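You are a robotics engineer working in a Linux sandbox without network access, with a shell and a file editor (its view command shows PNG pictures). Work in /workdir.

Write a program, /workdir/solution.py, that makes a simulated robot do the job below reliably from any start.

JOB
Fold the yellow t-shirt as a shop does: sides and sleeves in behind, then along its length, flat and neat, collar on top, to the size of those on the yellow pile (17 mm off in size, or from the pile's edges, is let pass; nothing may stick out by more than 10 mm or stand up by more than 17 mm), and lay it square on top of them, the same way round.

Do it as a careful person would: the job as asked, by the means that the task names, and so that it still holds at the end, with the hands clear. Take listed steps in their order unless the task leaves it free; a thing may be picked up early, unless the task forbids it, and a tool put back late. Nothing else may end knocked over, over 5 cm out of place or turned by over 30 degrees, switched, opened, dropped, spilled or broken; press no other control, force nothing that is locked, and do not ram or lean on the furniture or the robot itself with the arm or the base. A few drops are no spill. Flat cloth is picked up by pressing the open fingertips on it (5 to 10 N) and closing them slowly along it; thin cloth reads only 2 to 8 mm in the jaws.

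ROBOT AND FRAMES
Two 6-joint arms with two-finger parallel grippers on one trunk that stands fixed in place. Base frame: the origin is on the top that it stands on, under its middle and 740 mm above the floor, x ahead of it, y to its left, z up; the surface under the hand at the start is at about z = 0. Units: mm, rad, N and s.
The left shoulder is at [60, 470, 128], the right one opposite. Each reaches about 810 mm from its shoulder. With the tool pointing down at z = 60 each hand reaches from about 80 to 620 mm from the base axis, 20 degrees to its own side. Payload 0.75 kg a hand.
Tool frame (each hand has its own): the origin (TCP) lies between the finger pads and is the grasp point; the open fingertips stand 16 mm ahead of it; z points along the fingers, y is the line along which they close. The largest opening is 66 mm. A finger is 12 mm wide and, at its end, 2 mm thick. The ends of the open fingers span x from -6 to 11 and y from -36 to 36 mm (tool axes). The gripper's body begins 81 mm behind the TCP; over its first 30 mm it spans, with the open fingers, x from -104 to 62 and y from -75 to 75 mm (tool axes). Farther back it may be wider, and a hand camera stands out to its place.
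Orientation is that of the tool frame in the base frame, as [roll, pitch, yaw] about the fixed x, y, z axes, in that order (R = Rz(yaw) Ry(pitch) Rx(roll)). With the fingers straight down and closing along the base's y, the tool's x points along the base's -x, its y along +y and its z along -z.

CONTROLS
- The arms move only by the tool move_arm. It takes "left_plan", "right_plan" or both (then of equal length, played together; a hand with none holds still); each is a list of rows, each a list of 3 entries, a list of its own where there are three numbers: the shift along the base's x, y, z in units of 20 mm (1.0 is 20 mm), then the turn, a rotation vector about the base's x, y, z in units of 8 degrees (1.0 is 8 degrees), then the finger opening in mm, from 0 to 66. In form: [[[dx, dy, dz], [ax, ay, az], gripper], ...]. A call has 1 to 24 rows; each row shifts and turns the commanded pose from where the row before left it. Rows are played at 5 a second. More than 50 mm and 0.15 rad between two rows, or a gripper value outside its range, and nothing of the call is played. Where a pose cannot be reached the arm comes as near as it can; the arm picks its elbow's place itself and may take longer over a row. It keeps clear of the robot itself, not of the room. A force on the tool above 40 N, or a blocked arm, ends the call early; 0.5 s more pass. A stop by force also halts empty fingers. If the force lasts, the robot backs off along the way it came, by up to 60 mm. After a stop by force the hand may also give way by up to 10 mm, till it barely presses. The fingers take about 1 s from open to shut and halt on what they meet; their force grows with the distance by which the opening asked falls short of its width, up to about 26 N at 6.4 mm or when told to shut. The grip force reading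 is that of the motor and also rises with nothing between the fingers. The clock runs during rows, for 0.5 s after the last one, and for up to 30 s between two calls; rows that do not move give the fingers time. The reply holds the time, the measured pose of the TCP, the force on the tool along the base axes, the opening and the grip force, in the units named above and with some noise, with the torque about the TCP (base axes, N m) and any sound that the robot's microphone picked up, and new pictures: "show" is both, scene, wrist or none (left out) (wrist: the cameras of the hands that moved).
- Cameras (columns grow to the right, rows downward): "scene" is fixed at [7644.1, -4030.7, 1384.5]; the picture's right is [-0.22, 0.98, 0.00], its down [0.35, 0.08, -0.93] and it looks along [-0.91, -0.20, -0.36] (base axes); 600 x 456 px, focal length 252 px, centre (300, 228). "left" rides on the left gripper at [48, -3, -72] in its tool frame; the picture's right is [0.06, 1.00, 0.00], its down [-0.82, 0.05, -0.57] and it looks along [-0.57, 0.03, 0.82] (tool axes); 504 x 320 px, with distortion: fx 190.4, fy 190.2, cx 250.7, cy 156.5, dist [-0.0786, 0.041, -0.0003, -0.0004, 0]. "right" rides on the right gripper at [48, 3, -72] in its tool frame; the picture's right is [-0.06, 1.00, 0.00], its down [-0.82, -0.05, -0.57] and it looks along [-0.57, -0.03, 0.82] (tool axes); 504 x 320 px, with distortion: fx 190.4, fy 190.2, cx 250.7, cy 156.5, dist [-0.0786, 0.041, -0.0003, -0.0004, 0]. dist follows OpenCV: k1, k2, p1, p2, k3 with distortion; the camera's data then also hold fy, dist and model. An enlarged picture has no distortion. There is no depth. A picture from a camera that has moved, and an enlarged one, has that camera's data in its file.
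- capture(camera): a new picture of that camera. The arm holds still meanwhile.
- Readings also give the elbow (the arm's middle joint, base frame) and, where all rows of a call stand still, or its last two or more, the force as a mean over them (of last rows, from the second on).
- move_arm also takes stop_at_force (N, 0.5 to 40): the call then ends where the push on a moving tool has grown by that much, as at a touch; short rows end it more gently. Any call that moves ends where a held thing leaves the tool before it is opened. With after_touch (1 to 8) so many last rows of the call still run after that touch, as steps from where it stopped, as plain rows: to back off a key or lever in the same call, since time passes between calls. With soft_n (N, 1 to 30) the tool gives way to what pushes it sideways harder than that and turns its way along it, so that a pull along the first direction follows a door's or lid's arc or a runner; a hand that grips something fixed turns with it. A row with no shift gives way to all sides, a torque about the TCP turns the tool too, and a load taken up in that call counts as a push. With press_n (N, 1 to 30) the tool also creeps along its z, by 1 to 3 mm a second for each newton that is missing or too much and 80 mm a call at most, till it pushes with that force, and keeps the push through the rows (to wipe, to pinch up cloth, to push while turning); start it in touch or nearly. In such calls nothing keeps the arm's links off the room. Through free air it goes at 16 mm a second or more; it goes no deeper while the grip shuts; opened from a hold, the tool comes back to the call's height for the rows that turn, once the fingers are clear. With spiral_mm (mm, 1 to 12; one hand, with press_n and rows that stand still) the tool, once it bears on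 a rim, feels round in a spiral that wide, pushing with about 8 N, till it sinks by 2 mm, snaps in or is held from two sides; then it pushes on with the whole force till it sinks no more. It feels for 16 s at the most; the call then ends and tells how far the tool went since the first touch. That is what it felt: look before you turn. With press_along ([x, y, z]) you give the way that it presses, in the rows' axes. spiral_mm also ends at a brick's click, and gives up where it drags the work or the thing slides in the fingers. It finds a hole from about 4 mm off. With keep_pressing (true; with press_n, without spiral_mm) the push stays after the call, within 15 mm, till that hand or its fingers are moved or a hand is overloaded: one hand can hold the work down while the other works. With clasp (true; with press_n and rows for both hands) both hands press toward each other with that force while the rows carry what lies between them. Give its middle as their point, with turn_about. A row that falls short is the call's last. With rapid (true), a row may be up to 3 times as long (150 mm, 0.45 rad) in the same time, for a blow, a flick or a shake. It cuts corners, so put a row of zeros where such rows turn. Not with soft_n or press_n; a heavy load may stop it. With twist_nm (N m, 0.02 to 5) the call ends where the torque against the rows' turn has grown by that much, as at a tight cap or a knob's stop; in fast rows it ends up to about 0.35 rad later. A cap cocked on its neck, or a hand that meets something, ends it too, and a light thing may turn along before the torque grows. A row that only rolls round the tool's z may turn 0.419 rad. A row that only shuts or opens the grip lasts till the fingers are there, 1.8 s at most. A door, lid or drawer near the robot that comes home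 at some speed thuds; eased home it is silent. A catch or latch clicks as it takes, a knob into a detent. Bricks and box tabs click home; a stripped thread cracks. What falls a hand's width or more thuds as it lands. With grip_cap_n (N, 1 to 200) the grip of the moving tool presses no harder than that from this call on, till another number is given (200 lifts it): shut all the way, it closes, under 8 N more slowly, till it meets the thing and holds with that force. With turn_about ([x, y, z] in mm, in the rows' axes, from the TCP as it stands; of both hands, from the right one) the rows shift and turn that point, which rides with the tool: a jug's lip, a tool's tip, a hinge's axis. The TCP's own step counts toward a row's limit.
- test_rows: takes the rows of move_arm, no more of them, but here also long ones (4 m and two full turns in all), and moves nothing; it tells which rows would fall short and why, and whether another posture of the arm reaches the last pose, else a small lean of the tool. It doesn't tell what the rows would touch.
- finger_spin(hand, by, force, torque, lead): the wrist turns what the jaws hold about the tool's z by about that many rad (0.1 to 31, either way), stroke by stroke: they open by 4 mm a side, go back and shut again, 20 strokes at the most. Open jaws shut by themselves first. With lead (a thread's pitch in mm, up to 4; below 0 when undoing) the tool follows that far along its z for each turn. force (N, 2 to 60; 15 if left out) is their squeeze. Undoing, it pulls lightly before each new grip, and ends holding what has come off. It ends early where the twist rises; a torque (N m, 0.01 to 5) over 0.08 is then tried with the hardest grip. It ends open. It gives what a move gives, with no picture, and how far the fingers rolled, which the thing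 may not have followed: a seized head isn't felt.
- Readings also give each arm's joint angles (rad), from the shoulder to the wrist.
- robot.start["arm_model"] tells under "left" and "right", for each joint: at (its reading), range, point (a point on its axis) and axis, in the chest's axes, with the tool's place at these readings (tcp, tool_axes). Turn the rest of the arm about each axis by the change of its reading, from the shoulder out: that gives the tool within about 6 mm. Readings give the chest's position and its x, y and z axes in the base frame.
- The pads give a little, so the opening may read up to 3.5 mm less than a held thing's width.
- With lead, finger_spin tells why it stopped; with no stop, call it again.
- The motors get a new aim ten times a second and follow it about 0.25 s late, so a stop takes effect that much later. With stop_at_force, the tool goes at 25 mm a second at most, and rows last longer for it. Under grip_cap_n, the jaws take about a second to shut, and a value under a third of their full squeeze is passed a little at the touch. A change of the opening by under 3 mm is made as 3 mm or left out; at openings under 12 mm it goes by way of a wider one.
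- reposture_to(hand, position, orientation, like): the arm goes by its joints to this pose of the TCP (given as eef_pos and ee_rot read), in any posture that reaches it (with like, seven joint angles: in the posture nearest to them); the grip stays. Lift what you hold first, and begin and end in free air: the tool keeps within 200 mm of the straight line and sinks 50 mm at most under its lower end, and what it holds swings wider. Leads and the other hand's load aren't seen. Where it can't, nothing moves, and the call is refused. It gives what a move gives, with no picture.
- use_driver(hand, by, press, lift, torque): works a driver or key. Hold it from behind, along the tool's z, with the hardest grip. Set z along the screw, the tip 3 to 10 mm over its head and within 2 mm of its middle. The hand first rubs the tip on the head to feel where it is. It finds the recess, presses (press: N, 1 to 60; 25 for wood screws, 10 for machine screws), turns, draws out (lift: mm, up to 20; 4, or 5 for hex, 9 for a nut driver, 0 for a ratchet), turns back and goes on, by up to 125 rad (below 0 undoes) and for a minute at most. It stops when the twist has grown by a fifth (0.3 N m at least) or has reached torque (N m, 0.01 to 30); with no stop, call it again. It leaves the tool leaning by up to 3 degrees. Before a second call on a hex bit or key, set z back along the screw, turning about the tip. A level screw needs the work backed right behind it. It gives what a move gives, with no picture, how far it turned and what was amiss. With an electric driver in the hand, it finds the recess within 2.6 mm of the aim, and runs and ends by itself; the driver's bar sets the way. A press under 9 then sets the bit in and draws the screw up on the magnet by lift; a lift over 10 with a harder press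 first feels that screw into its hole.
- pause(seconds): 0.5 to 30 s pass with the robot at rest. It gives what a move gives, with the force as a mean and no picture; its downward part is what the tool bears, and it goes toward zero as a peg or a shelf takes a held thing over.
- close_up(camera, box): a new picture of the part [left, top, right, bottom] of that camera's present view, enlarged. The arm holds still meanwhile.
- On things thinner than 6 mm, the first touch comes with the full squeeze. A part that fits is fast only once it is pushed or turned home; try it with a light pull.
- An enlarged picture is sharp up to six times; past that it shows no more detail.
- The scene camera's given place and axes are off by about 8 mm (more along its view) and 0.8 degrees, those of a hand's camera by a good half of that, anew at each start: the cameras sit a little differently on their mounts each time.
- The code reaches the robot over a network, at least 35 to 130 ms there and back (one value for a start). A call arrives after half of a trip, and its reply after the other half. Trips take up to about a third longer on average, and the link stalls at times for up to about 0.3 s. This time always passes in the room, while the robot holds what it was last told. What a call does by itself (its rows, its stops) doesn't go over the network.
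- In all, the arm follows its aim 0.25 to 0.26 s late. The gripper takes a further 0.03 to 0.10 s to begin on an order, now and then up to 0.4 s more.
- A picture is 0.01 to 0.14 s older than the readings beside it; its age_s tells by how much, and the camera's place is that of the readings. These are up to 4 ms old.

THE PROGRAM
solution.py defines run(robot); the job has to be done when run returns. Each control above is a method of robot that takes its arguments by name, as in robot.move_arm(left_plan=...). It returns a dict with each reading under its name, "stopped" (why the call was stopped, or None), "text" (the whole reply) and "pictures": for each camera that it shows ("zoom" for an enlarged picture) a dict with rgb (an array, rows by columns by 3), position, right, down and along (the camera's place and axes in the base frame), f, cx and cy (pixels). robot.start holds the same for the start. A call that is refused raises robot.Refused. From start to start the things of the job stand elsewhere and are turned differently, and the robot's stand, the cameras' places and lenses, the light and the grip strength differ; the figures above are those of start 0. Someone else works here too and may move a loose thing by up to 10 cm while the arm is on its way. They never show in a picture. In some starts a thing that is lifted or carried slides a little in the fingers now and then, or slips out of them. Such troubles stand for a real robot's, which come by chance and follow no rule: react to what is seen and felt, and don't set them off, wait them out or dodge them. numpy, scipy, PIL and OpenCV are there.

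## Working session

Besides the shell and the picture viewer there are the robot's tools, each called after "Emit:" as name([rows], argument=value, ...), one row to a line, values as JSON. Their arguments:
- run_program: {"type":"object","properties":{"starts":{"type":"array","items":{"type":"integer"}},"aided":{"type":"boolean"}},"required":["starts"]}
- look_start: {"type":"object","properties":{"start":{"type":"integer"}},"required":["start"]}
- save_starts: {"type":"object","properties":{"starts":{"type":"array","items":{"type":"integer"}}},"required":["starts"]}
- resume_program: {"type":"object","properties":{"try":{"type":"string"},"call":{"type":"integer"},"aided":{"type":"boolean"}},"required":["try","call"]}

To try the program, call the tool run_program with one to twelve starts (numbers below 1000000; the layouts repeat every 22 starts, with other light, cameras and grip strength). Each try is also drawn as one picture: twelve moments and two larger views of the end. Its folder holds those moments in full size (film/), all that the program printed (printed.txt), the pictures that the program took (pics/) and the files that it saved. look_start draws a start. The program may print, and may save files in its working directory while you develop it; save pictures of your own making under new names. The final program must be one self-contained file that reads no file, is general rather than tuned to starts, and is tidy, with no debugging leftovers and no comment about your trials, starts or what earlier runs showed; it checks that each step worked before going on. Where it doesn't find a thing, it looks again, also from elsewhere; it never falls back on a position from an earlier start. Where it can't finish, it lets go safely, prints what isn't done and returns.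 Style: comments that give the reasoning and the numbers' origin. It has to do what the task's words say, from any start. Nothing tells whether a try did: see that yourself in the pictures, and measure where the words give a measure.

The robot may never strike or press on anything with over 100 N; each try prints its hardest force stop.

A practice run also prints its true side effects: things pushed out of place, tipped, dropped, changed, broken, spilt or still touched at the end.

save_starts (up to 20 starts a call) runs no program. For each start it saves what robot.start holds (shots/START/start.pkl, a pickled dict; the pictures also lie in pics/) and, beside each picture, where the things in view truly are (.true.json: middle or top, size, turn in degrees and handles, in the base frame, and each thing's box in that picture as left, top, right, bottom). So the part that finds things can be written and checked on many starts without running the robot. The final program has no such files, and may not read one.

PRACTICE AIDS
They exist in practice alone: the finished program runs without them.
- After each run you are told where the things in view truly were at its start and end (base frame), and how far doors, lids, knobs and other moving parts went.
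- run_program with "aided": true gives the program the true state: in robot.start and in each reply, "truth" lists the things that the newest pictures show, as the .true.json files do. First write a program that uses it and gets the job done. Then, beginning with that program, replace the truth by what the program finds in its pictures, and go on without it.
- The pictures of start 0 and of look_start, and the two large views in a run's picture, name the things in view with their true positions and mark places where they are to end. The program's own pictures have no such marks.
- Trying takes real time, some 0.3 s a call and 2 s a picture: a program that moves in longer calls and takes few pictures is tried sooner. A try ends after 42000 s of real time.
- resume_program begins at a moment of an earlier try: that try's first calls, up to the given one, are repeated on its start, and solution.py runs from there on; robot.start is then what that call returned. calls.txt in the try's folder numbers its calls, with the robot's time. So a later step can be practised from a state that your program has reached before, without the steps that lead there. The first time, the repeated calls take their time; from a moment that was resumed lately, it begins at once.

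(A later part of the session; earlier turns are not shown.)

View /tmp/a.png

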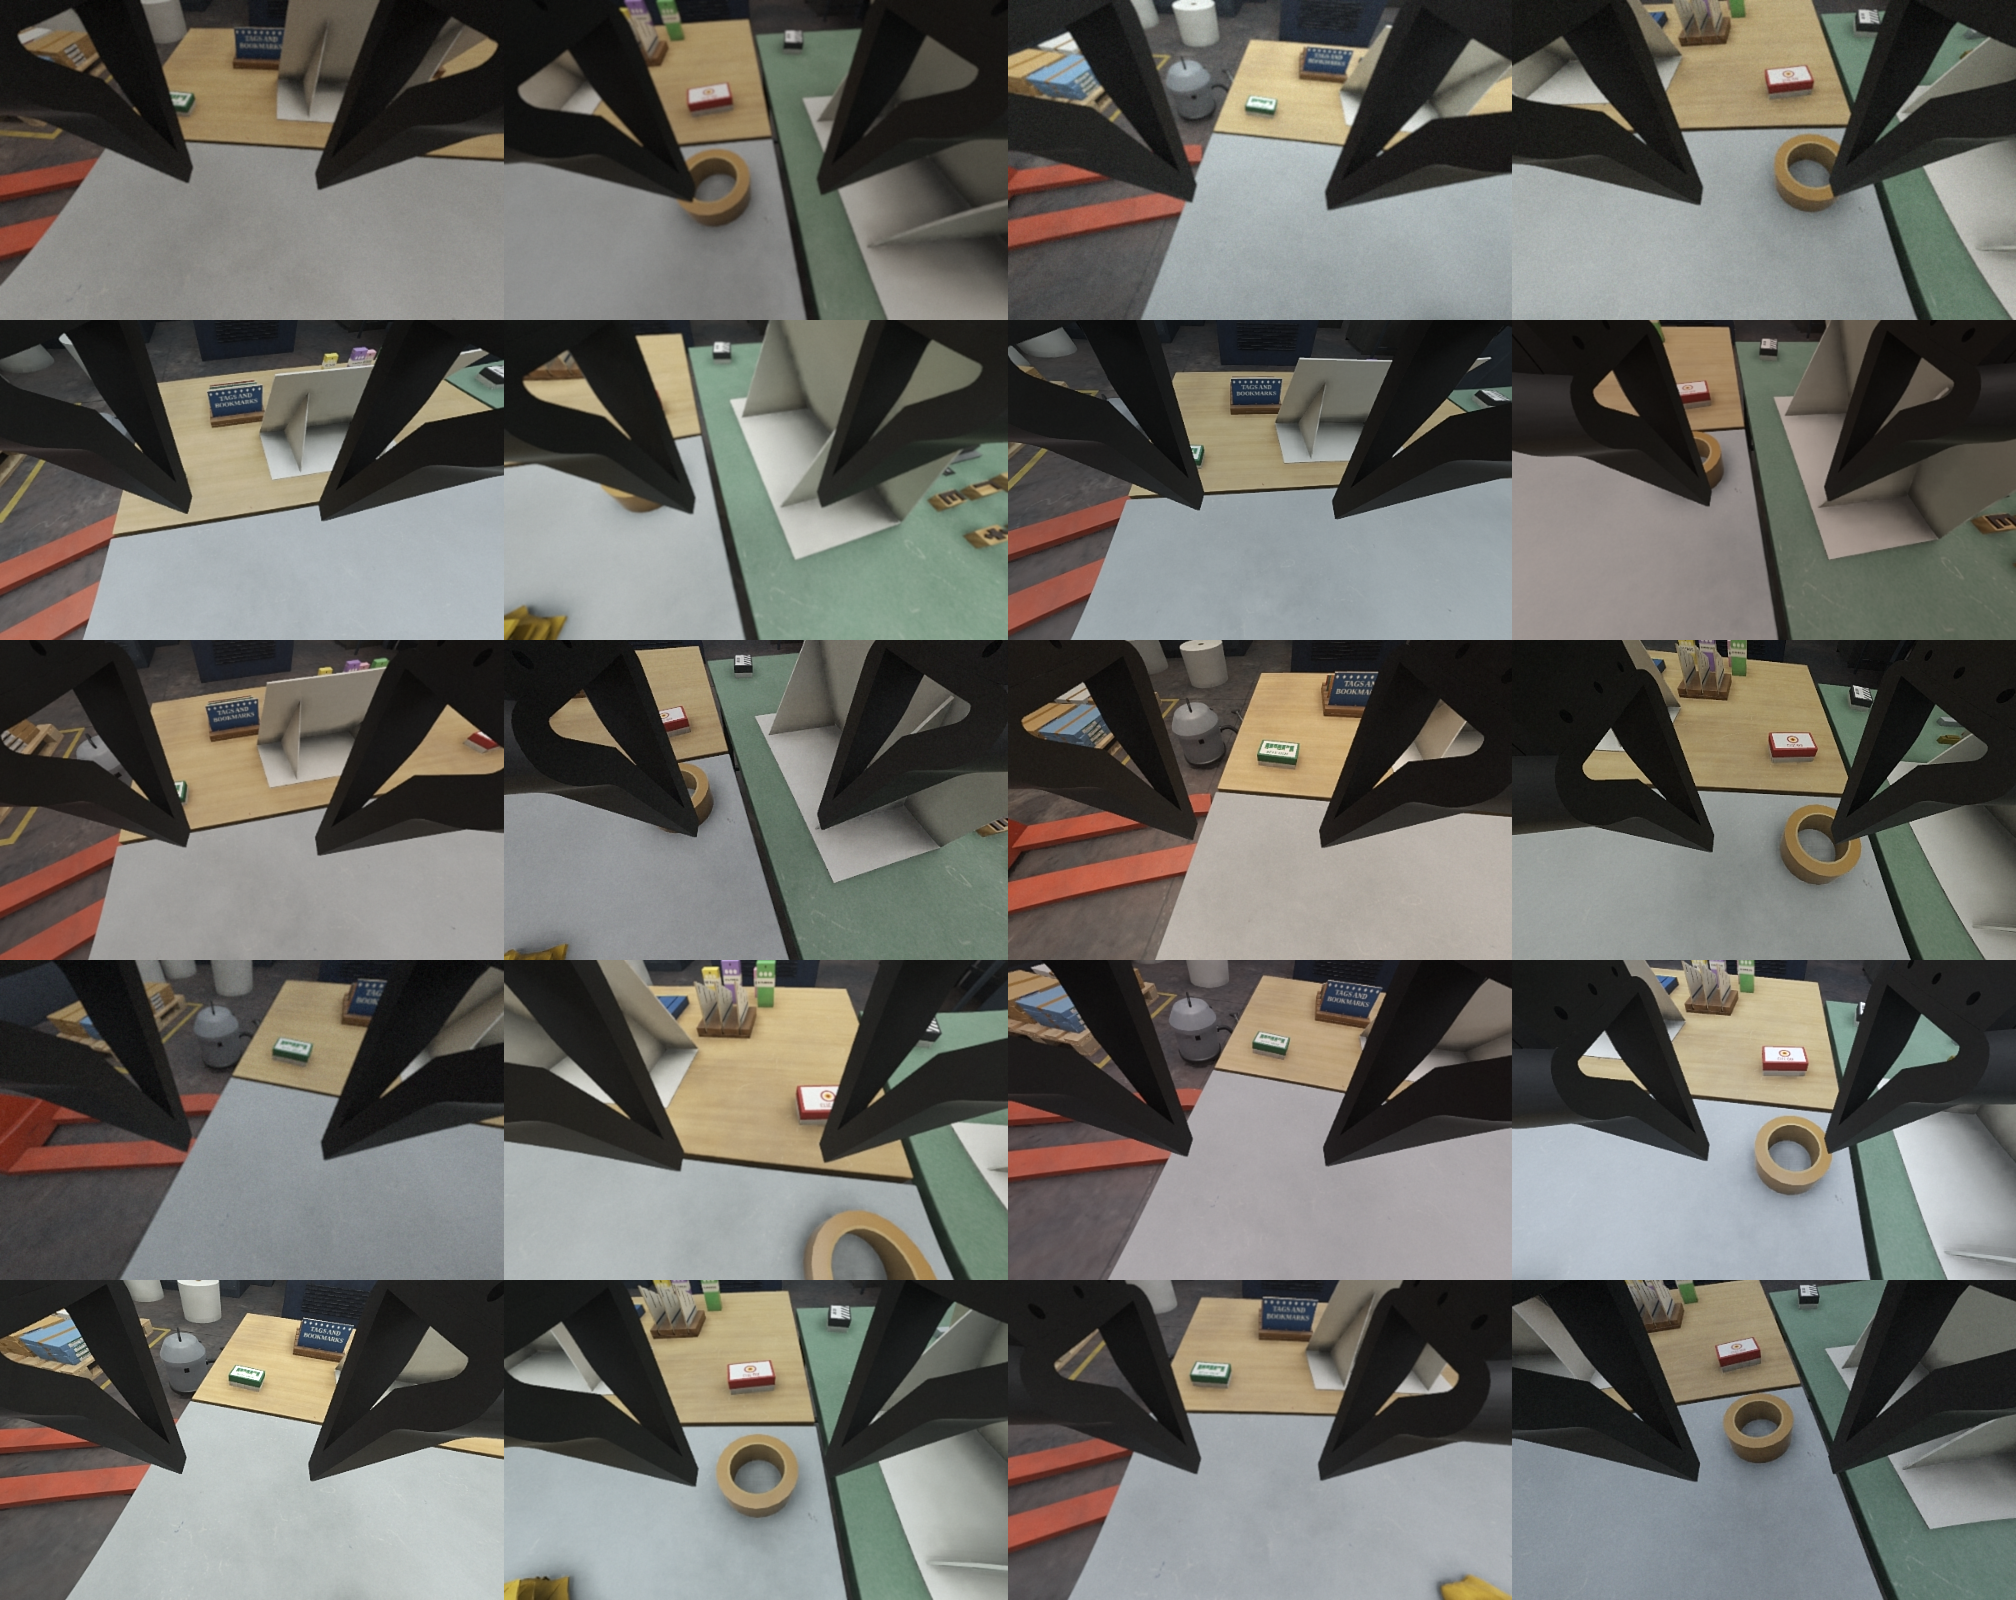

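View /tmp/b.png

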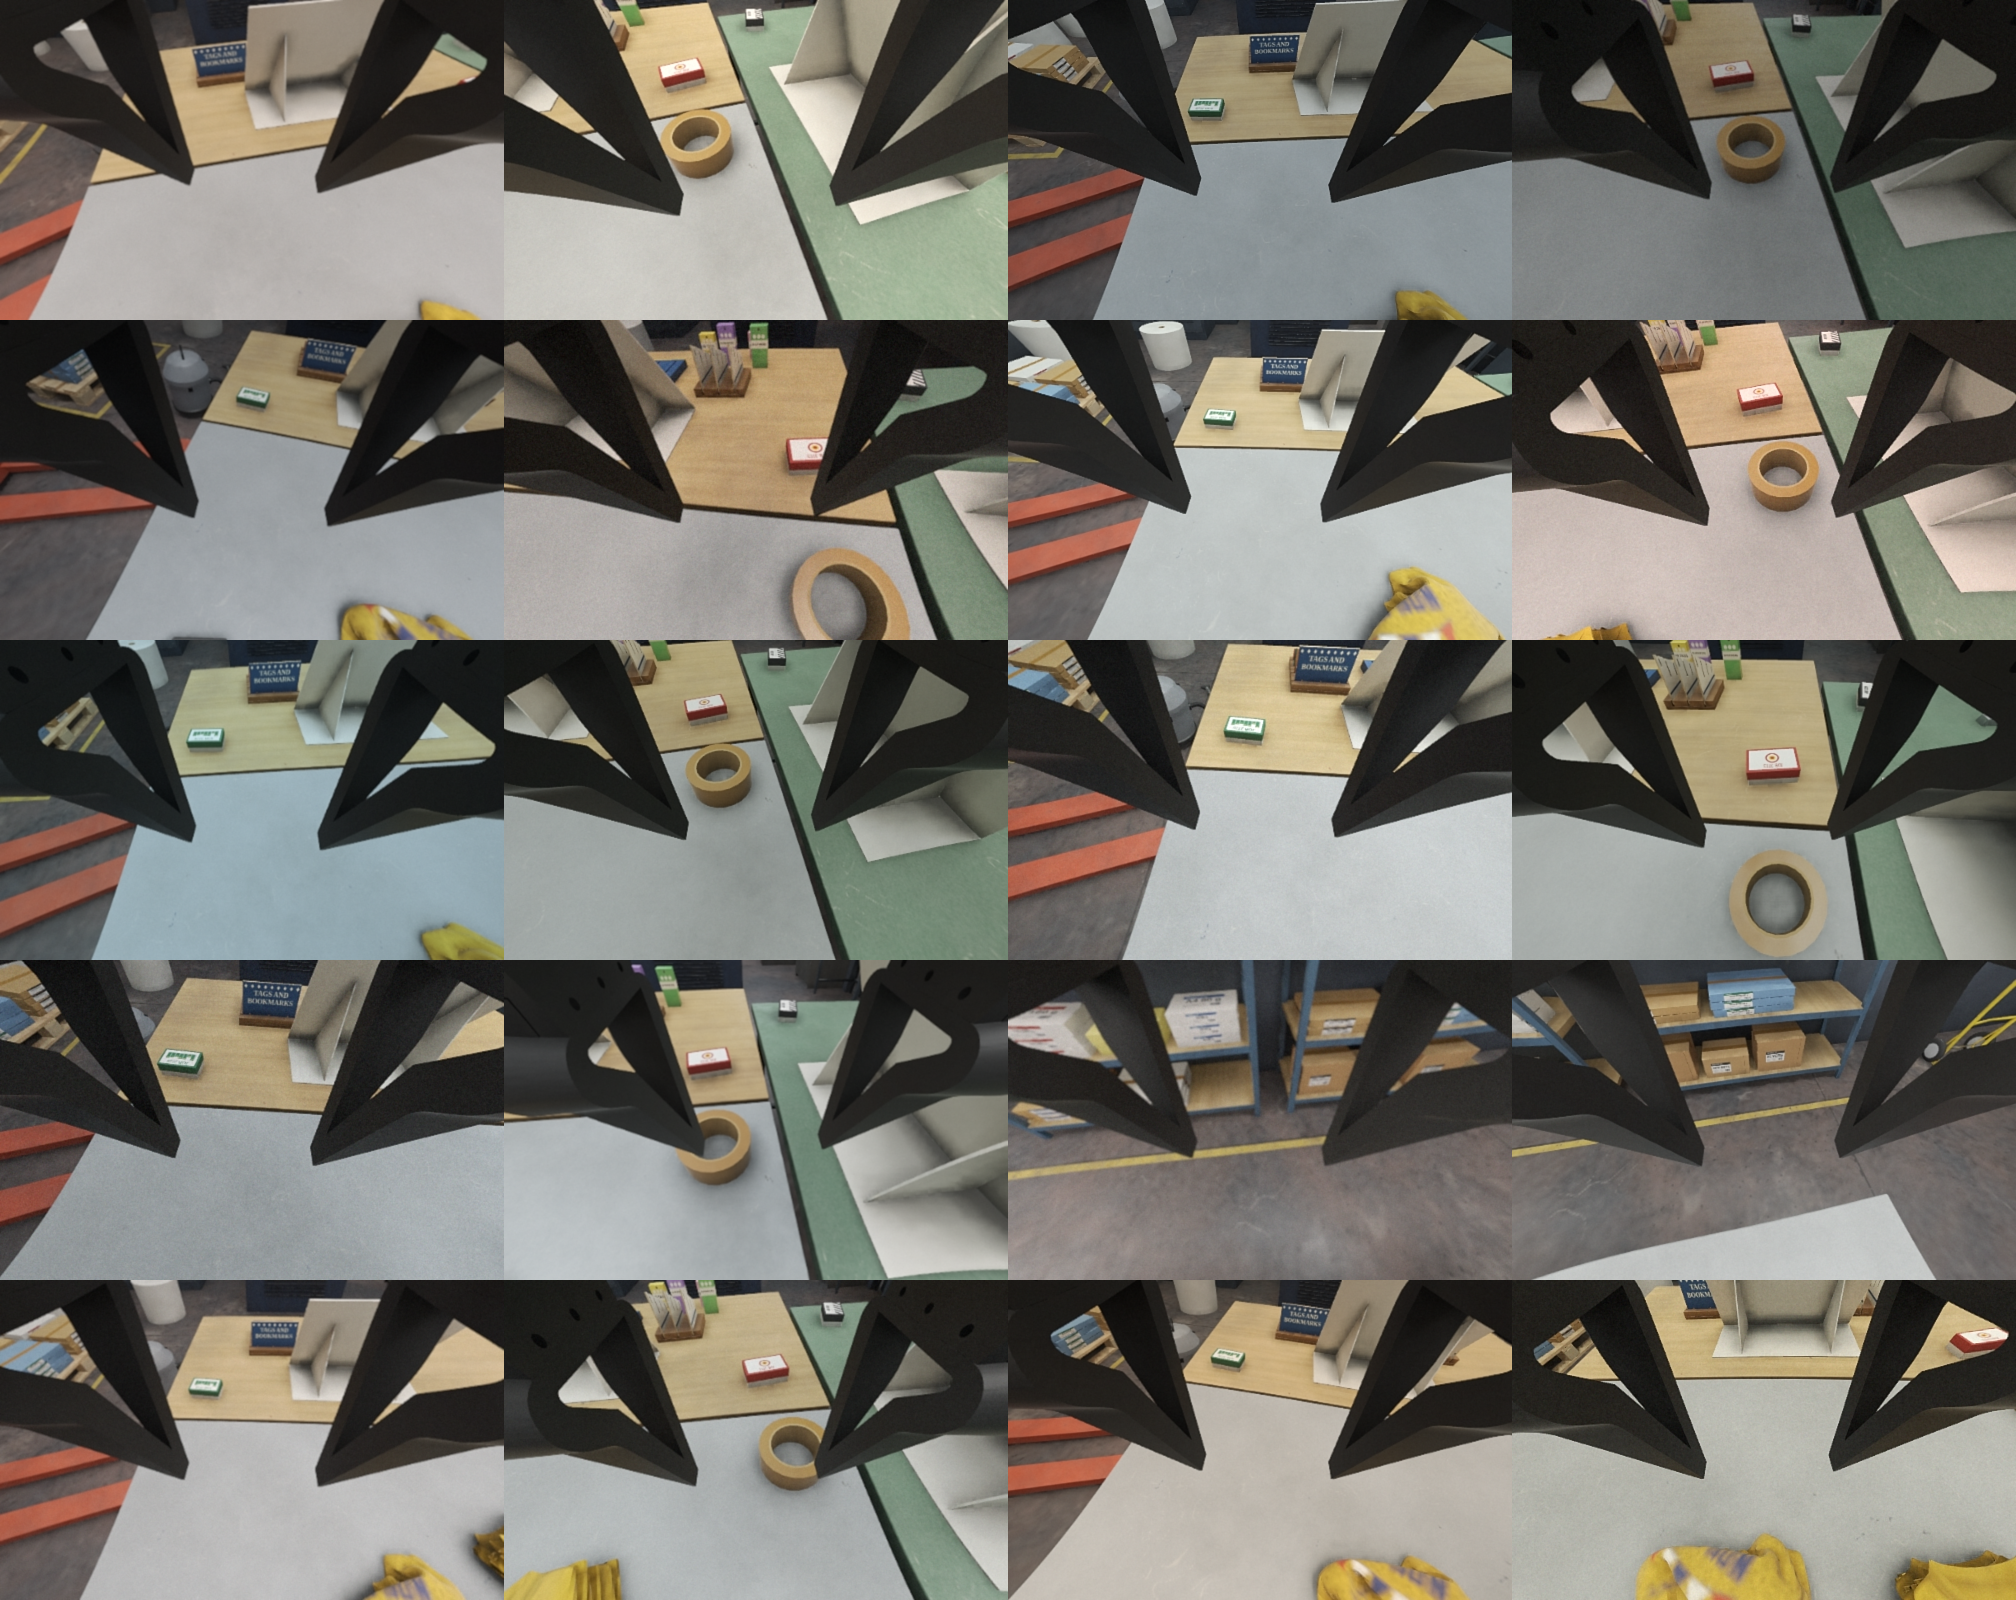

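```bash
cd /workdir; python3 -c "
from PIL import Image
W=Image.new('RGB',(600*3,456*2))
for i,s in enumerate([5,12,13,15,16,6]):
    W.paste(Image.open(f'/workdir/shots/{s}/pics/000_scene.png'),((i%3)*600,(i//3)*456))
W.save('/tmp/c.png')
"; cat shots/5/pics/000_scene.true.json
```

```text
{"time_s": 0.0, "things": [{"name": "yellow t-shirt", "centre": [175.0, 26.0, 24.0], "corners": [[175.0, 147.0, 27.0], [78.0, 112.0, 12.0], [158.0, -80.0, 11.0], [273.0, -38.0, 2.0]], "top_z": 68.0, "own_corners": [[165.0, 55.0, 1.0], [155.0, 32.0, 1.0], [201.0, -22.0, 1.0], [93.0, 37.0, 7.0]], "lies_open": 0.23, "neck": [235.0, 29.0, 10.0], "box": [246, 176, 346, 265]}, {"name": "tape roll", "centre": [458.0, -570.0, 24.0], "size": [110.0, 110.0, 48.0], "yaw": -94.0, "tilt": 0, "foot_top_z": [0.0, 48.0], "box": [512, 113, 570, 160]}, {"name": "card box", "centre": [688.0, -566.0, 18.0], "size": [94.0, 58.0, 36.0], "yaw": 94.0, "tilt": 0, "foot_top_z": [0.0, 36.0], "box": [499, 60, 545, 86]}, {"name": "folded yellow t-shirt", "centre": [197.0, -212.0, 52.0], "size": [189.0, 229.0, 21.0], "yaw": -124.0, "tilt": 0, "foot_top_z": [42.0, 62.0], "box": [352, 161, 464, 269]}, {"name": "folded yellow t-shirt", "centre": [194.0, -207.0, 31.0], "size": [189.0, 229.0, 21.0], "yaw": -123.0, "tilt": 0, "foot_top_z": [18.0, 43.0], "box": [348, 169, 415, 273]}, {"name": "folded yellow t-shirt", "centre": [196.0, -216.0, 10.0], "size": [189.0, 229.0, 21.0], "yaw": -126.0, "tilt": 0, "foot_top_z": [-2.0, 22.0], "box": [361, 240, 411, 274]}, {"name": "card box", "centre": [757.0, 422.0, 18.0], "size": [94.0, 58.0, 36.0], "yaw": 81.0, "tilt": 0, "foot_top_z": [0.0, 36.0], "box": [170, 13, 210, 43]}, {"name": "forme leaflet", "centre": [457.0, -862.0, 133.0], "size": [420.0, 193.0, 265.0], "yaw": -4.0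, "tilt": 0, "foot_top_z": [0.0, 265.0], "box": [592, 88, 600, 119]}]}
```

View /tmp/c.png

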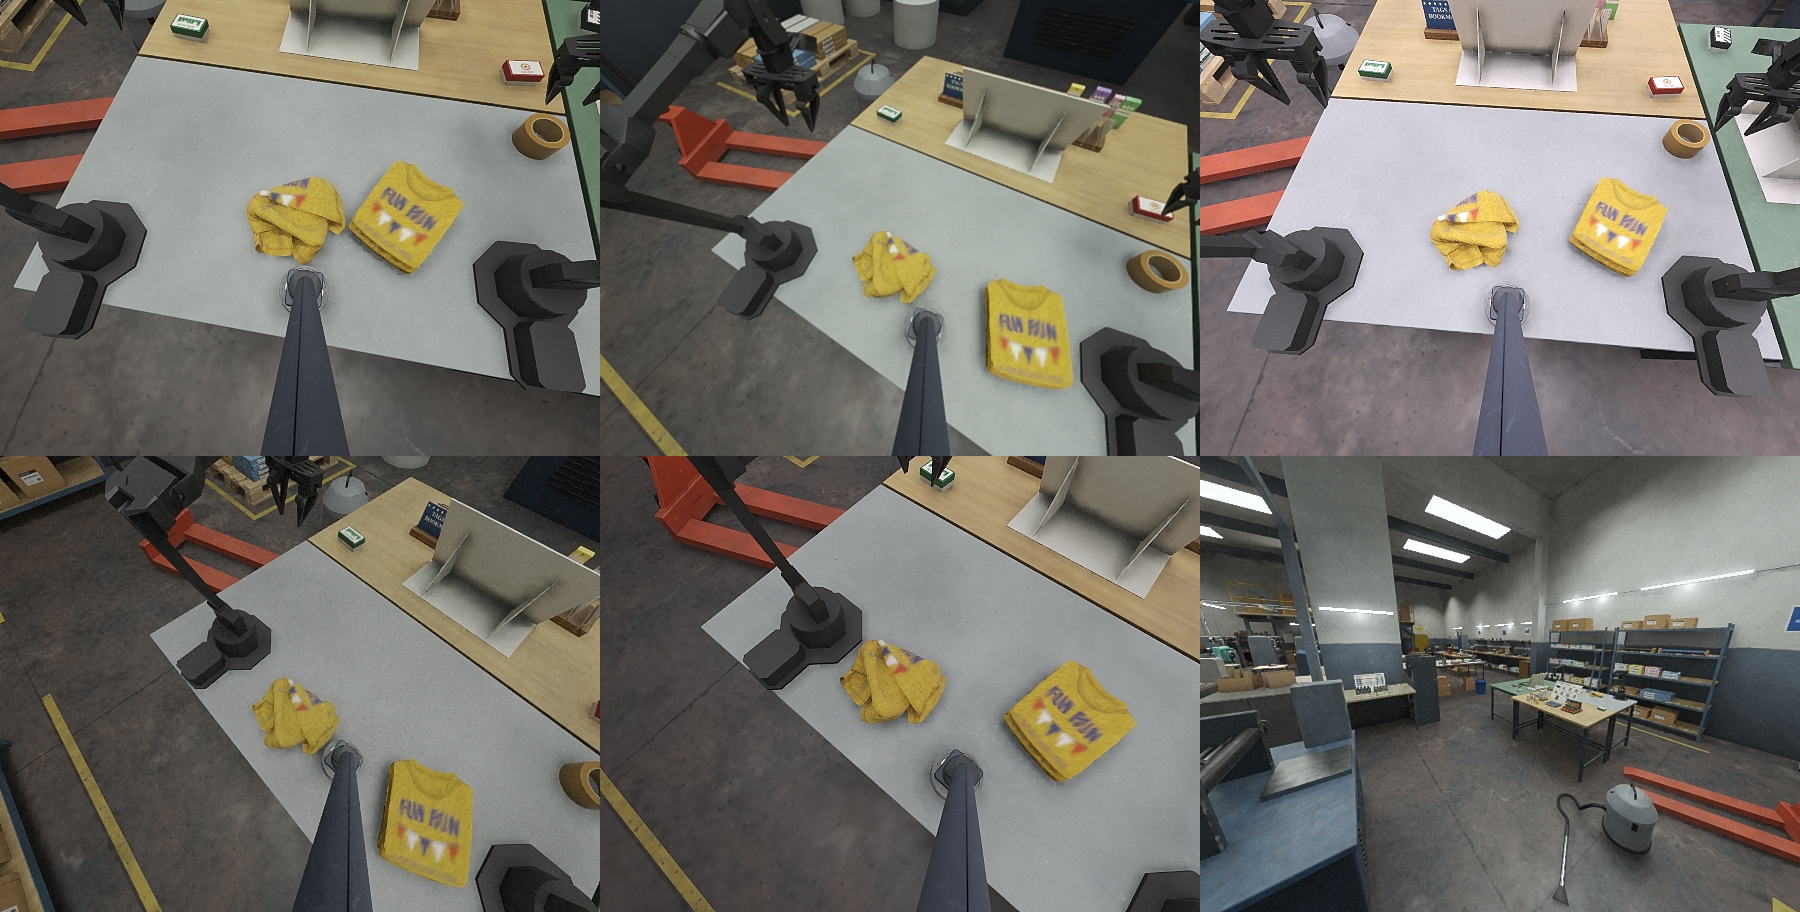

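Emit:
save_starts(starts=[20,21,22,27,34,35,37,38,39,61])

```text
shots/20: start.pkl, pics/000_scene.true.json, pics/000_right.true.json, pics/000_left.true.json
shots/21: start.pkl, pics/000_scene.true.json, pics/000_right.true.json, pics/000_left.true.json
shots/22: start.pkl, pics/000_scene.true.json, pics/000_right.true.json, pics/000_left.true.json
shots/27: start.pkl, pics/000_scene.true.json, pics/000_right.true.json, pics/000_left.true.json
shots/34: start.pkl, pics/000_scene.true.json, pics/000_right.true.json, pics/000_left.true.json
shots/35: start.pkl, pics/000_scene.true.json, pics/000_right.true.json, pics/000_left.true.json
shots/37: start.pkl, pics/000_scene.true.json, pics/000_right.true.json, pics/000_left.true.json
shots/38: start.pkl, pics/000_scene.true.json, pics/000_right.true.json, pics/000_left.true.json
shots/39: start.pkl, pics/000_scene.true.json, pics/000_right.true.json, pics/000_left.true.json
shots/61: start.pkl, pics/000_scene.true.json, pics/000_right.true.json, pics/000_left.true.json
```

Emit:
look_start(start=17)

```text
time_s: 0.0
left_eef_pos: [395.9, 469.3, 255.4]
left_ee_rot: [3.14, -0.01, 3.141]
left_wrist_force: [0.7, 0.2, -0.4]
left_wrist_torque: [0.0, -0.01, 0.01]
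left_width: 66.0
left_grasp_force: 0.0
left_joint angles: [0.003, -0.068, 0.0, 1.559, -0.002, 1.662, 0.002]
left_elbow: [98.9, 470.1, 431.0]
right_eef_pos: [316.2, -468.0, 260.7]
right_ee_rot: [-3.14, -0.011, 3.14]
right_wrist_force: [0.4, -0.1, 0.1]
right_wrist_torque: [-0.04, 0.01, -0.01]
right_width: 66.0
right_grasp_force: 0.1
right_joint angles: [0.009, -0.328, 0.0, 1.801, -0.002, 1.679, 0.009]
right_elbow: [20.2, -469.8, 431.0]
chest position: [-0.1, 0.1, 128.2]
chest axes: [[1.0, -0.0002, 0.0], [0.0002, 1.0, 0.0], [0.0, 0.0, 1.0]]
pictures: runs/004_start17/pics/000_scene.png, runs/004_start17/pics/000_right.png, runs/004_start17/pics/000_left.png
```

Emit:
look_start(start=13)

```text
time_s: 0.0
left_eef_pos: [264.3, 371.8, 332.2]
left_ee_rot: [3.138, -0.005, -3.14]
left_wrist_force: [0.0, 0.4, 0.2]
left_wrist_torque: [0.01, 0.01, -0.02]
left_width: 65.9
left_grasp_force: 0.0
left_joint angles: [0.449, -0.374, 0.0, 1.593, -0.002, 1.929, 0.449]
left_elbow: [12.0, 493.0, 429.2]
right_eef_pos: [395.6, -470.1, 204.8]
right_ee_rot: [-3.138, -0.009, -3.138]
right_wrist_force: [0.6, 0.4, 0.1]
right_wrist_torque: [-0.01, -0.01, 0.01]
right_width: 65.9
right_grasp_force: 0.1
right_joint angles: [0.002, -0.07, 0.0, 1.731, -0.003, 1.489, -0.002]
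right_elbow: [98.0, -469.9, 431.0]
chest position: [-0.0, -0.0, 127.9]
chest axes: [[1.0, 0.0, 0.0], [0.0, 1.0, 0.0], [0.0, 0.0, 1.0]]
head pan, tilt: [0.087, 1.152]
pictures: runs/005_start13/pics/000_scene.png, runs/005_start13/pics/000_right.png, runs/005_start13/pics/000_left.png
```

```bash
cd /workdir; python3 -c "
import pickle,json,glob
for s in [17,20,21,22,27,34,35,37,38,39,61]:
    d=pickle.load(open(f'shots/{s}/start.pkl','rb'))
    print(s,d['left_eef_pos'],d['right_eef_pos'],d['pictures']['scene']['position'], d['pictures']['left']['f'], d['pictures']['left']['dist'],d['pictures']['left']['rgb'].shape,[k for k in d if 'head' in k])
    t=json.load(open(f'shots/{s}/pics/000_scene.true.json'))['things']
    for x in t:
        if 'shirt' in x['name']: print('    ',x)
"
python3 -c "
from PIL import Image
W=Image.new('RGB',(600*3,456*2))
for i,s in enumerate([17,20,21,27,39,61]):
    W.paste(Image.open(f'/workdir/shots/{s}/pics/000_scene.png'),((i%3)*600,(i//3)*456))
W.save('/tmp/c.png')
Image.open('runs/005_start13/pics/000_scene.png').resize((1500,1140),Image.LANCZOS).save('/tmp/d.png')
"
```

```text
17 [395.9, 469.3, 255.4] [316.2, -468.0, 260.7] [-8178.5  3924.4  1073.8] 190.4 [-0.0786  0.041  -0.0003 -0.0004  0.    ] (320, 504, 3) []
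20 [302.4, 343.8, 298.9] [395.3, -470.2, 204.0] [3137.1 1227.1 1316.2] 190.4 [-0.0786  0.041  -0.0003 -0.0004  0.    ] (320, 504, 3) []
     {'name': 'yellow t-shirt', 'centre': [118.0, 148.0, 24.0], 'corners': [[159.0, 263.0, 27.0], [56.0, 261.0, 12.0], [68.0, 54.0, 11.0], [190.0, 55.0, 2.0]], 'top_z': 68.0, 'own_corners': [[119.0, 178.0, 1.0], [101.0, 160.0, 1.0], [127.0, 94.0, 1.0], [45.0, 186.0, 7.0]], 'lies_open': 0.23, 'neck': [176.0, 131.0, 10.0], 'box': [385, 244, 402, 251]}
     {'name': 'folded yellow t-shirt', 'centre': [252.0, -115.0, 52.0], 'size': [189.0, 229.0, 21.0], 'yaw': -123.0, 'tilt': 0, 'foot_top_z': [42.0, 62.0], 'box': [369, 240, 383, 245]}
     {'name': 'folded yellow t-shirt', 'centre': [249.0, -110.0, 31.0], 'size': [189.0, 229.0, 21.0], 'yaw': -122.0, 'tilt': 0, 'foot_top_z': [18.0, 43.0]}
     {'name': 'folded yellow t-shirt', 'centre': [251.0, -118.0, 10.0], 'size': [189.0, 229.0, 21.0], 'yaw': -125.0, 'tilt': 0, 'foot_top_z': [-2.0, 22.0]}
21 [299.2, 386.8, 310.7] [395.6, -469.6, 204.8] [5400.4  520.6 1075.2] 190.4 [-0.0786  0.041  -0.0003 -0.0004  0.    ] (320, 504, 3) []
22 [282.6, 399.0, 299.4] [395.5, -469.7, 204.5] [3446.4 1564.7 1512. ] 190.4 [-0.0786  0.041  -0.0003 -0.0004  0.    ] (320, 504, 3) []
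     {'name': 'yellow t-shirt', 'centre': [137.0, 153.0, 24.0], 'corners': [[123.0, 274.0, 27.0], [31.0, 227.0, 12.0], [133.0, 46.0, 11.0], [243.0, 101.0, 2.0]], 'top_z': 68.0, 'own_corners': [[125.0, 181.0, 1.0], [117.0, 157.0, 1.0], [169.0, 108.0, 1.0], [55.0, 154.0, 7.0]], 'lies_open': 0.23, 'neck': [197.0, 163.0, 10.0], 'box': [390, 237, 403, 243]}
     {'name': 'folded yellow t-shirt', 'centre': [167.0, -211.0, 52.0], 'size': [189.0, 229.0, 21.0], 'yaw': -59.0, 'tilt': 0, 'foot_top_z': [42.0, 62.0], 'box': [371, 231, 381, 236]}
27 [311.3, 385.9, 275.5] [395.3, -470.1, 203.8] [ 7190.8 -5827.7  1260.6] 190.4 [-0.0786  0.041  -0.0003 -0.0004  0.    ] (320, 504, 3) []
34 [325.8, 380.3, 289.3] [395.3, -470.0, 204.0] [ 3896.4 -8296.7  1195.2] 190.4 [-0.0786  0.041  -0.0003 -0.0004  0.    ] (320, 504, 3) []
35 [253.1, 334.1, 330.6] [395.5, -470.1, 204.8] [-1711.  -5174.6  1569.5] 190.4 [-0.0786  0.041  -0.0003 -0.0004  0.    ] (320, 504, 3) []
     {'name': 'yellow t-shirt', 'centre': [195.0, 89.0, 24.0], 'corners': [[156.0, 204.0, 27.0], [76.0, 139.0, 12.0], [214.0, -17.0, 11.0], [309.0, 60.0, 1.0]], 'top_z': 68.0, 'own_corners': [[177.0, 113.0, 1.0], [174.0, 88.0, 1.0], [235.0, 52.0, 1.0], [114.0, 73.0, 7.0]], 'lies_open': 0.24, 'neck': [251.0, 112.0, 10.0], 'box': [104, 234, 120, 241]}
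     {'name': 'folded yellow t-shirt', 'centre': [229.0, -265.0, 52.0], 'size': [189.0, 229.0, 21.0], 'yaw': -118.0, 'tilt': 0, 'foot_top_z': [42.0, 62.0], 'box': [119, 237, 131, 241]}
     {'name': 'folded yellow t-shirt', 'centre': [225.0, -260.0, 31.0], 'size': [189.0, 229.0, 21.0], 'yaw': -117.0, 'tilt': 0, 'foot_top_z': [18.0, 43.0]}
     {'name': 'folded yellow t-shirt', 'centre': [228.0, -268.0, 10.0], 'size': [189.0, 229.0, 21.0], 'yaw': -120.0, 'tilt': 0, 'foot_top_z': [-2.0, 22.0]}
37 [282.5, 367.5, 272.3] [395.4, -470.1, 203.9] [-138.6   55.7  632.4] 190.4 [-0.0786  0.041  -0.0003 -0.0004  0.    ] (320, 504, 3) ['head pan, tilt']
     {'name': 'yellow t-shirt', 'centre': [9.0, 161.0, 24.0], 'corners': [[42.0, 279.0, 27.0], [-61.0, 269.0, 12.0], [-34.0, 63.0, 11.0], [88.0, 74.0, 1.0]], 'top_z': 68.0, 'own_corners': [[8.0, 192.0, 1.0], [-8.0, 172.0, 1.0], [22.0, 108.0, 1.0], [-66.0, 193.0, 7.0]], 'lies_open': 0.24, 'neck': [69.0, 149.0, 10.0], 'box': [297, 219, 378, 303]}
38 [280.9, 433.3, 275.9] [395.0, -470.6, 203.3] [3277.4 2029.3 1286. ] 190.4 [-0.0786  0.041  -0.0003 -0.0004  0.    ] (320, 504, 3) []
     {'name': 'yellow t-shirt', 'centre': [72.0, 226.0, 24.0], 'corners': [[88.0, 347.0, 27.0], [-12.0, 324.0, 12.0], [42.0, 124.0, 11.0], [162.0, 151.0, 1.0]], 'top_z': 68.0, 'own_corners': [[67.0, 257.0, 1.0], [53.0, 235.0, 1.0], [92.0, 176.0, 1.0], [-7.0, 248.0, 7.0]], 'lies_open': 0.23, 'neck': [132.0, 222.0, 10.0], 'box': [434, 244, 454, 253]}
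     {'name': 'folded yellow t-shirt', 'centre': [250.0, -107.0, 31.0], 'size': [189.0, 229.0, 21.0], 'yaw': -102.0, 'tilt': 0, 'foot_top_z': [18.0, 43.0]}
     {'name': 'folded yellow t-shirt', 'centre': [255.0, -112.0, 10.0], 'size': [189.0, 229.0, 21.0], 'yaw': -104.0, 'tilt': 0, 'foot_top_z': [-2.0, 22.0]}
39 [396.5, 469.4, 297.4] [254.9, -391.6, 302.5] [-6843.7  6461.4   837.9] 190.4 [-0.0786  0.041  -0.0003 -0.0004  0.    ] (320, 504, 3) []
61 [395.4, 469.3, 255.7] [358.9, -434.9, 260.5] [-3449.7 -2062.9  1484.6] 190.4 [-0.0786  0.041  -0.0003 -0.0004  0.    ] (320, 504, 3) []
     {'name': 'yellow t-shirt', 'centre': [20.0, -179.0, 24.0], 'corners': [[-8.0, -297.0, 27.0], [94.0, -284.0, 12.0], [59.0, -79.0, 11.0], [-62.0, -95.0, 2.0]], 'top_z': 68.0, 'own_corners': [[22.0, -209.0, 1.0], [38.0, -189.0, 1.0], [5.0, -126.0, 1.0], [97.0, -208.0, 7.0]], 'lies_open': 0.23, 'neck': [-40.0, -169.0, 10.0], 'box': [394, 234, 407, 240]}
```

View /tmp/c.png

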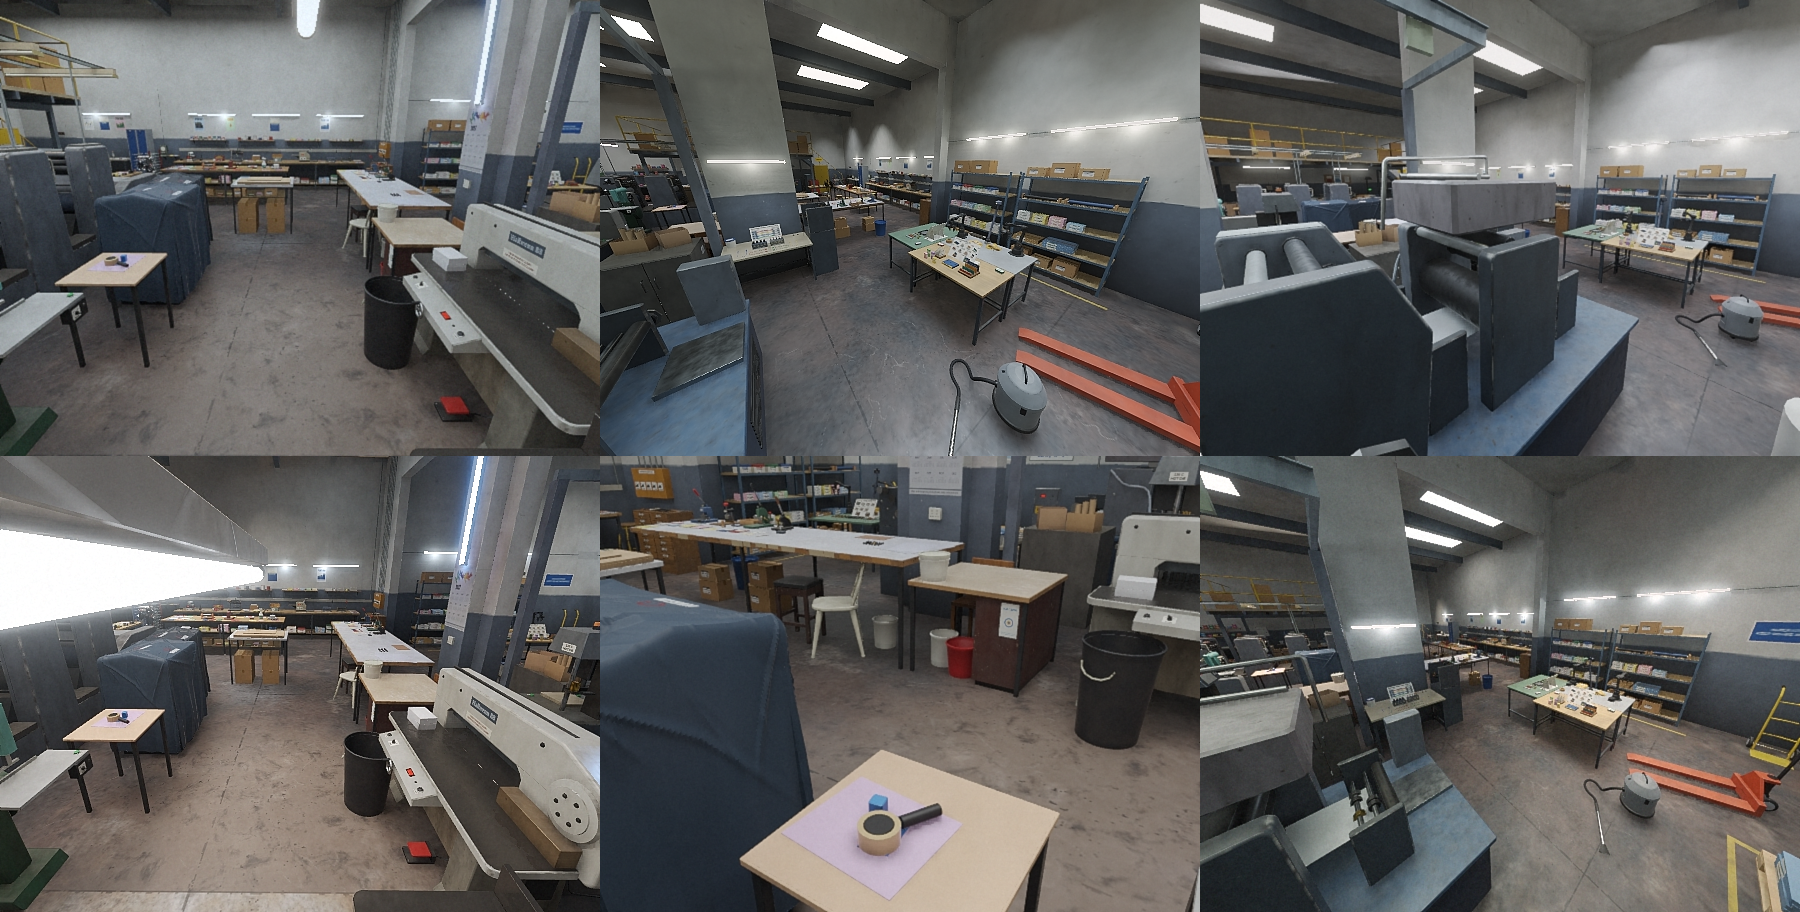

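View /tmp/d.png

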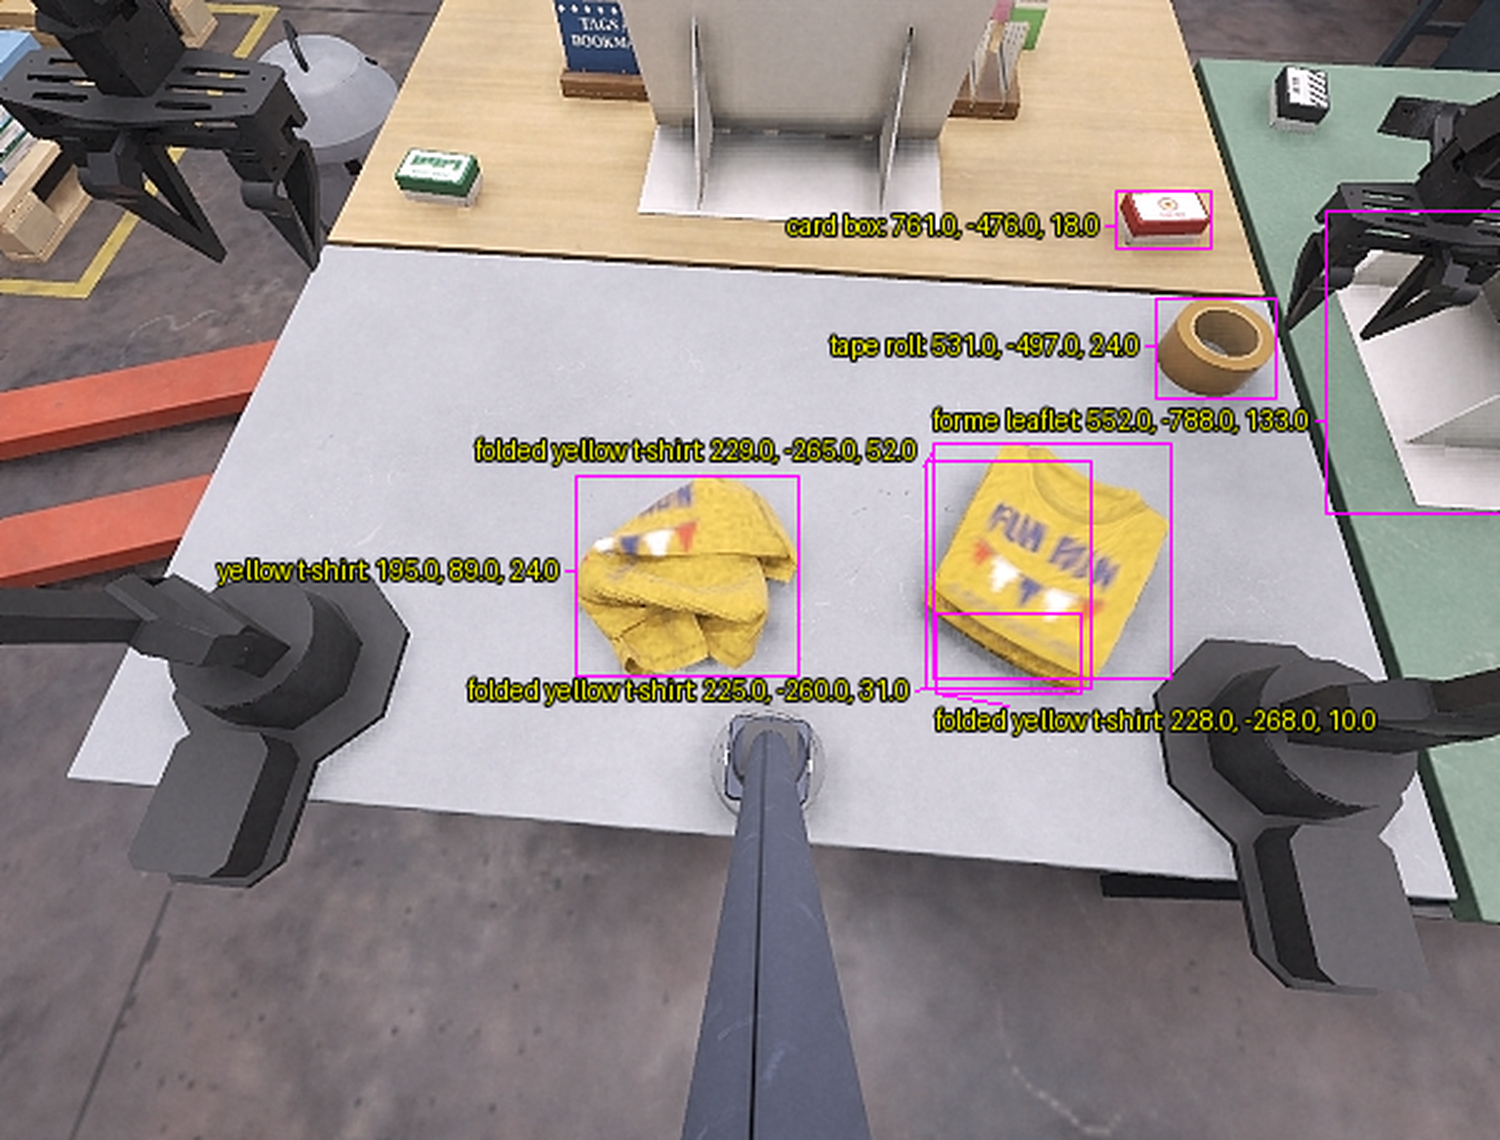

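```bash
mkdir -p /workdir/dev && cd /workdir/dev && cat > lib0.py <<'EOF'
import math, time, pickle
import numpy as np
import cv2
from scipy.spatial.transform import Rotation as Rot

SH = {"left": np.array([60., 470., 128.]), "right": np.array([60., -470., 128.])}
def unit(v):
    v = np.asarray(v, float); return v / np.linalg.norm(v)
def tool(yaw, lean=0.0, lean_dir=None):
    """fingers down, camera looking toward heading yaw; fingers leaned by lean toward lean_dir"""
    R = Rot.from_euler("z", yaw) * Rot.from_matrix(np.diag([-1., 1., -1.]))
    d = yaw if lean_dir is None else lean_dir
    return Rot.from_rotvec(lean * np.array([math.sin(d), -math.cos(d), 0.])) * R
def az(h, p):
    return math.atan2(p[1] - SH[h][1], p[0] - SH[h][0])
LOG = []
class Arms:
    def __init__(s, robot):
        s.r = robot; s.last = robot.start; s.n = 0
        s.p = {h: np.array(s.last[h + "_eef_pos"], float) for h in SH}
        s.R = {h: Rot.from_euler("xyz", s.last[h + "_ee_rot"]) for h in SH}
        s.g = {h: float(np.clip(s.last[h + "_width"], 0, 66)) for h in SH}
        for h in SH:
            if s.g[h] < 15: s.g[h] = 0.
        s.t0 = time.time()
    def pos(s, h): return np.array(s.last[h + "_eef_pos"], float)
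    def rot(s, h): return Rot.from_euler("xyz", s.last[h + "_ee_rot"])
    def note(s, r, tag=""):
        s.n += 1
        if "left_eef_pos" in r: s.last = r
        LOG.append((tag, {k: v for k, v in r.items()}))
        r = s.last
        print(f"[{s.n}] {tag} t={r['time_s']} wall={time.time()-s.t0:.0f} stop={r['stopped']}")
        for h in SH:
            print("    ", h[0], r[h + "_eef_pos"], "cmd", s.p[h].round(1), "F", r[h + "_wrist_force"], "w", r[h + "_width"], r[h + "_grasp_force"])
    def rows(s, h, p, R, g, n):
        dp = (np.asarray(p, float) - s.p[h]) / n / 20
        dr = (R * s.R[h].inv()).as_rotvec() / n / math.radians(8)
        return [[dp.tolist(), dr.tolist(), float(s.g[h] + (g - s.g[h]) * (i + 1) / n)] for i in range(n)]
    def go(s, step=35., n=None, hold=0, tag="", **kw):
        goals = {}
        for h in SH:
            if h in kw:
                v = list(kw.pop(h)) + [None] * 2
                goals[h] = (s.p[h] if v[0] is None else np.array(v[0], float), s.R[h] if v[1] is None else v[1], s.g[h] if v[2] is None else v[2])
        if n is None:
            n = 1
            for h, (p, R, g) in goals.items():
                n = max(n, math.ceil(np.linalg.norm(p - s.p[h]) / step), math.ceil((R * s.R[h].inv()).magnitude() / 0.13))
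        plans = {h: s.rows(h, *goals[h], n) + [[[0, 0, 0], [0, 0, 0], float(goals[h][2])]] * hold for h in goals}
        for h in goals: s.p[h], s.R[h], s.g[h] = goals[h]
        for i in range(0, n + hold, 24):
            r = s.r.move_arm(**{h + "_plan": plans[h][i:i + 24] for h in plans}, **kw)
            s.note(r, tag)
            if r["stopped"]:
                print(r["text"])
                for h in goals: s.p[h], s.R[h] = s.pos(h), s.rot(h)
                break
        return r
    def cap(s, cam, tag=""):
        r = s.r.capture(camera=cam); s.note(r, "cap " + cam + " " + tag); return r["pictures"][cam]
    def zoom(s, cam, box, tag=""):
        r = s.r.close_up(camera=cam, box=box); s.note(r, "zoom " + cam + " " + tag); return r["pictures"]["zoom"]
def dump():
    pickle.dump(LOG, open("log.pkl", "wb"))
def truth(r, name="yellow t-shirt"):
    t = r.get("truth") or []
    t = t["things"] if isinstance(t, dict) else t
    return [x for x in t if x["name"] == name]
D = math.radians
EOF
cat > e1.py <<'EOF'
def run(robot):
    A = Arms(robot)
    print(robot.start.get("truth"))
    try:
        pl = [250, 200, 430]; pr = [250, -200, 430]
        r = A.go(left=(pl, tool(az("left", pl), D(10))), right=(pr, tool(az("right", pr), D(10))), show="both", hold=2)
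        print(r["text"])
        z = A.zoom("left", [0, 0, 504, 160]); print({k: (v.shape if k == "rgb" else v) for k, v in z.items()})
        z = A.zoom("left", [126, 0, 378, 160]); print({k: (v.shape if k == "rgb" else v) for k, v in z.items()})
        z = A.zoom("scene", [200, 150, 360, 290]); print({k: (v.shape if k == "rgb" else v) for k, v in z.items()})
        c = truth(robot.start)[0]["centre"]
        p = [c[0], c[1], 150]
        A.go(left=(p, tool(az("left", p))), show="wrist")
        A.go(left=([c[0], c[1], 35], None), step=20, show="wrist")
        A.go(left=(None, None, 0), n=6, hold=2, show="wrist")
        A.go(left=([280, 60, 300], None), step=25, show="both")
        A.go(left=([300, 60, 480], tool(az("left", p), D(30))), step=25, show="both")
        pr = [200, -330, 300]
        r = A.go(right=(pr, tool(D(75), D(70))), show="both")
        print(r["truth"])
        r = A.go(left=(None, None, 66), n=3, hold=5, show="both")
        print(r["truth"])
    finally:
        dump()
EOF
cat lib0.py e1.py > ../solution.py
```

```text
(no output)
```

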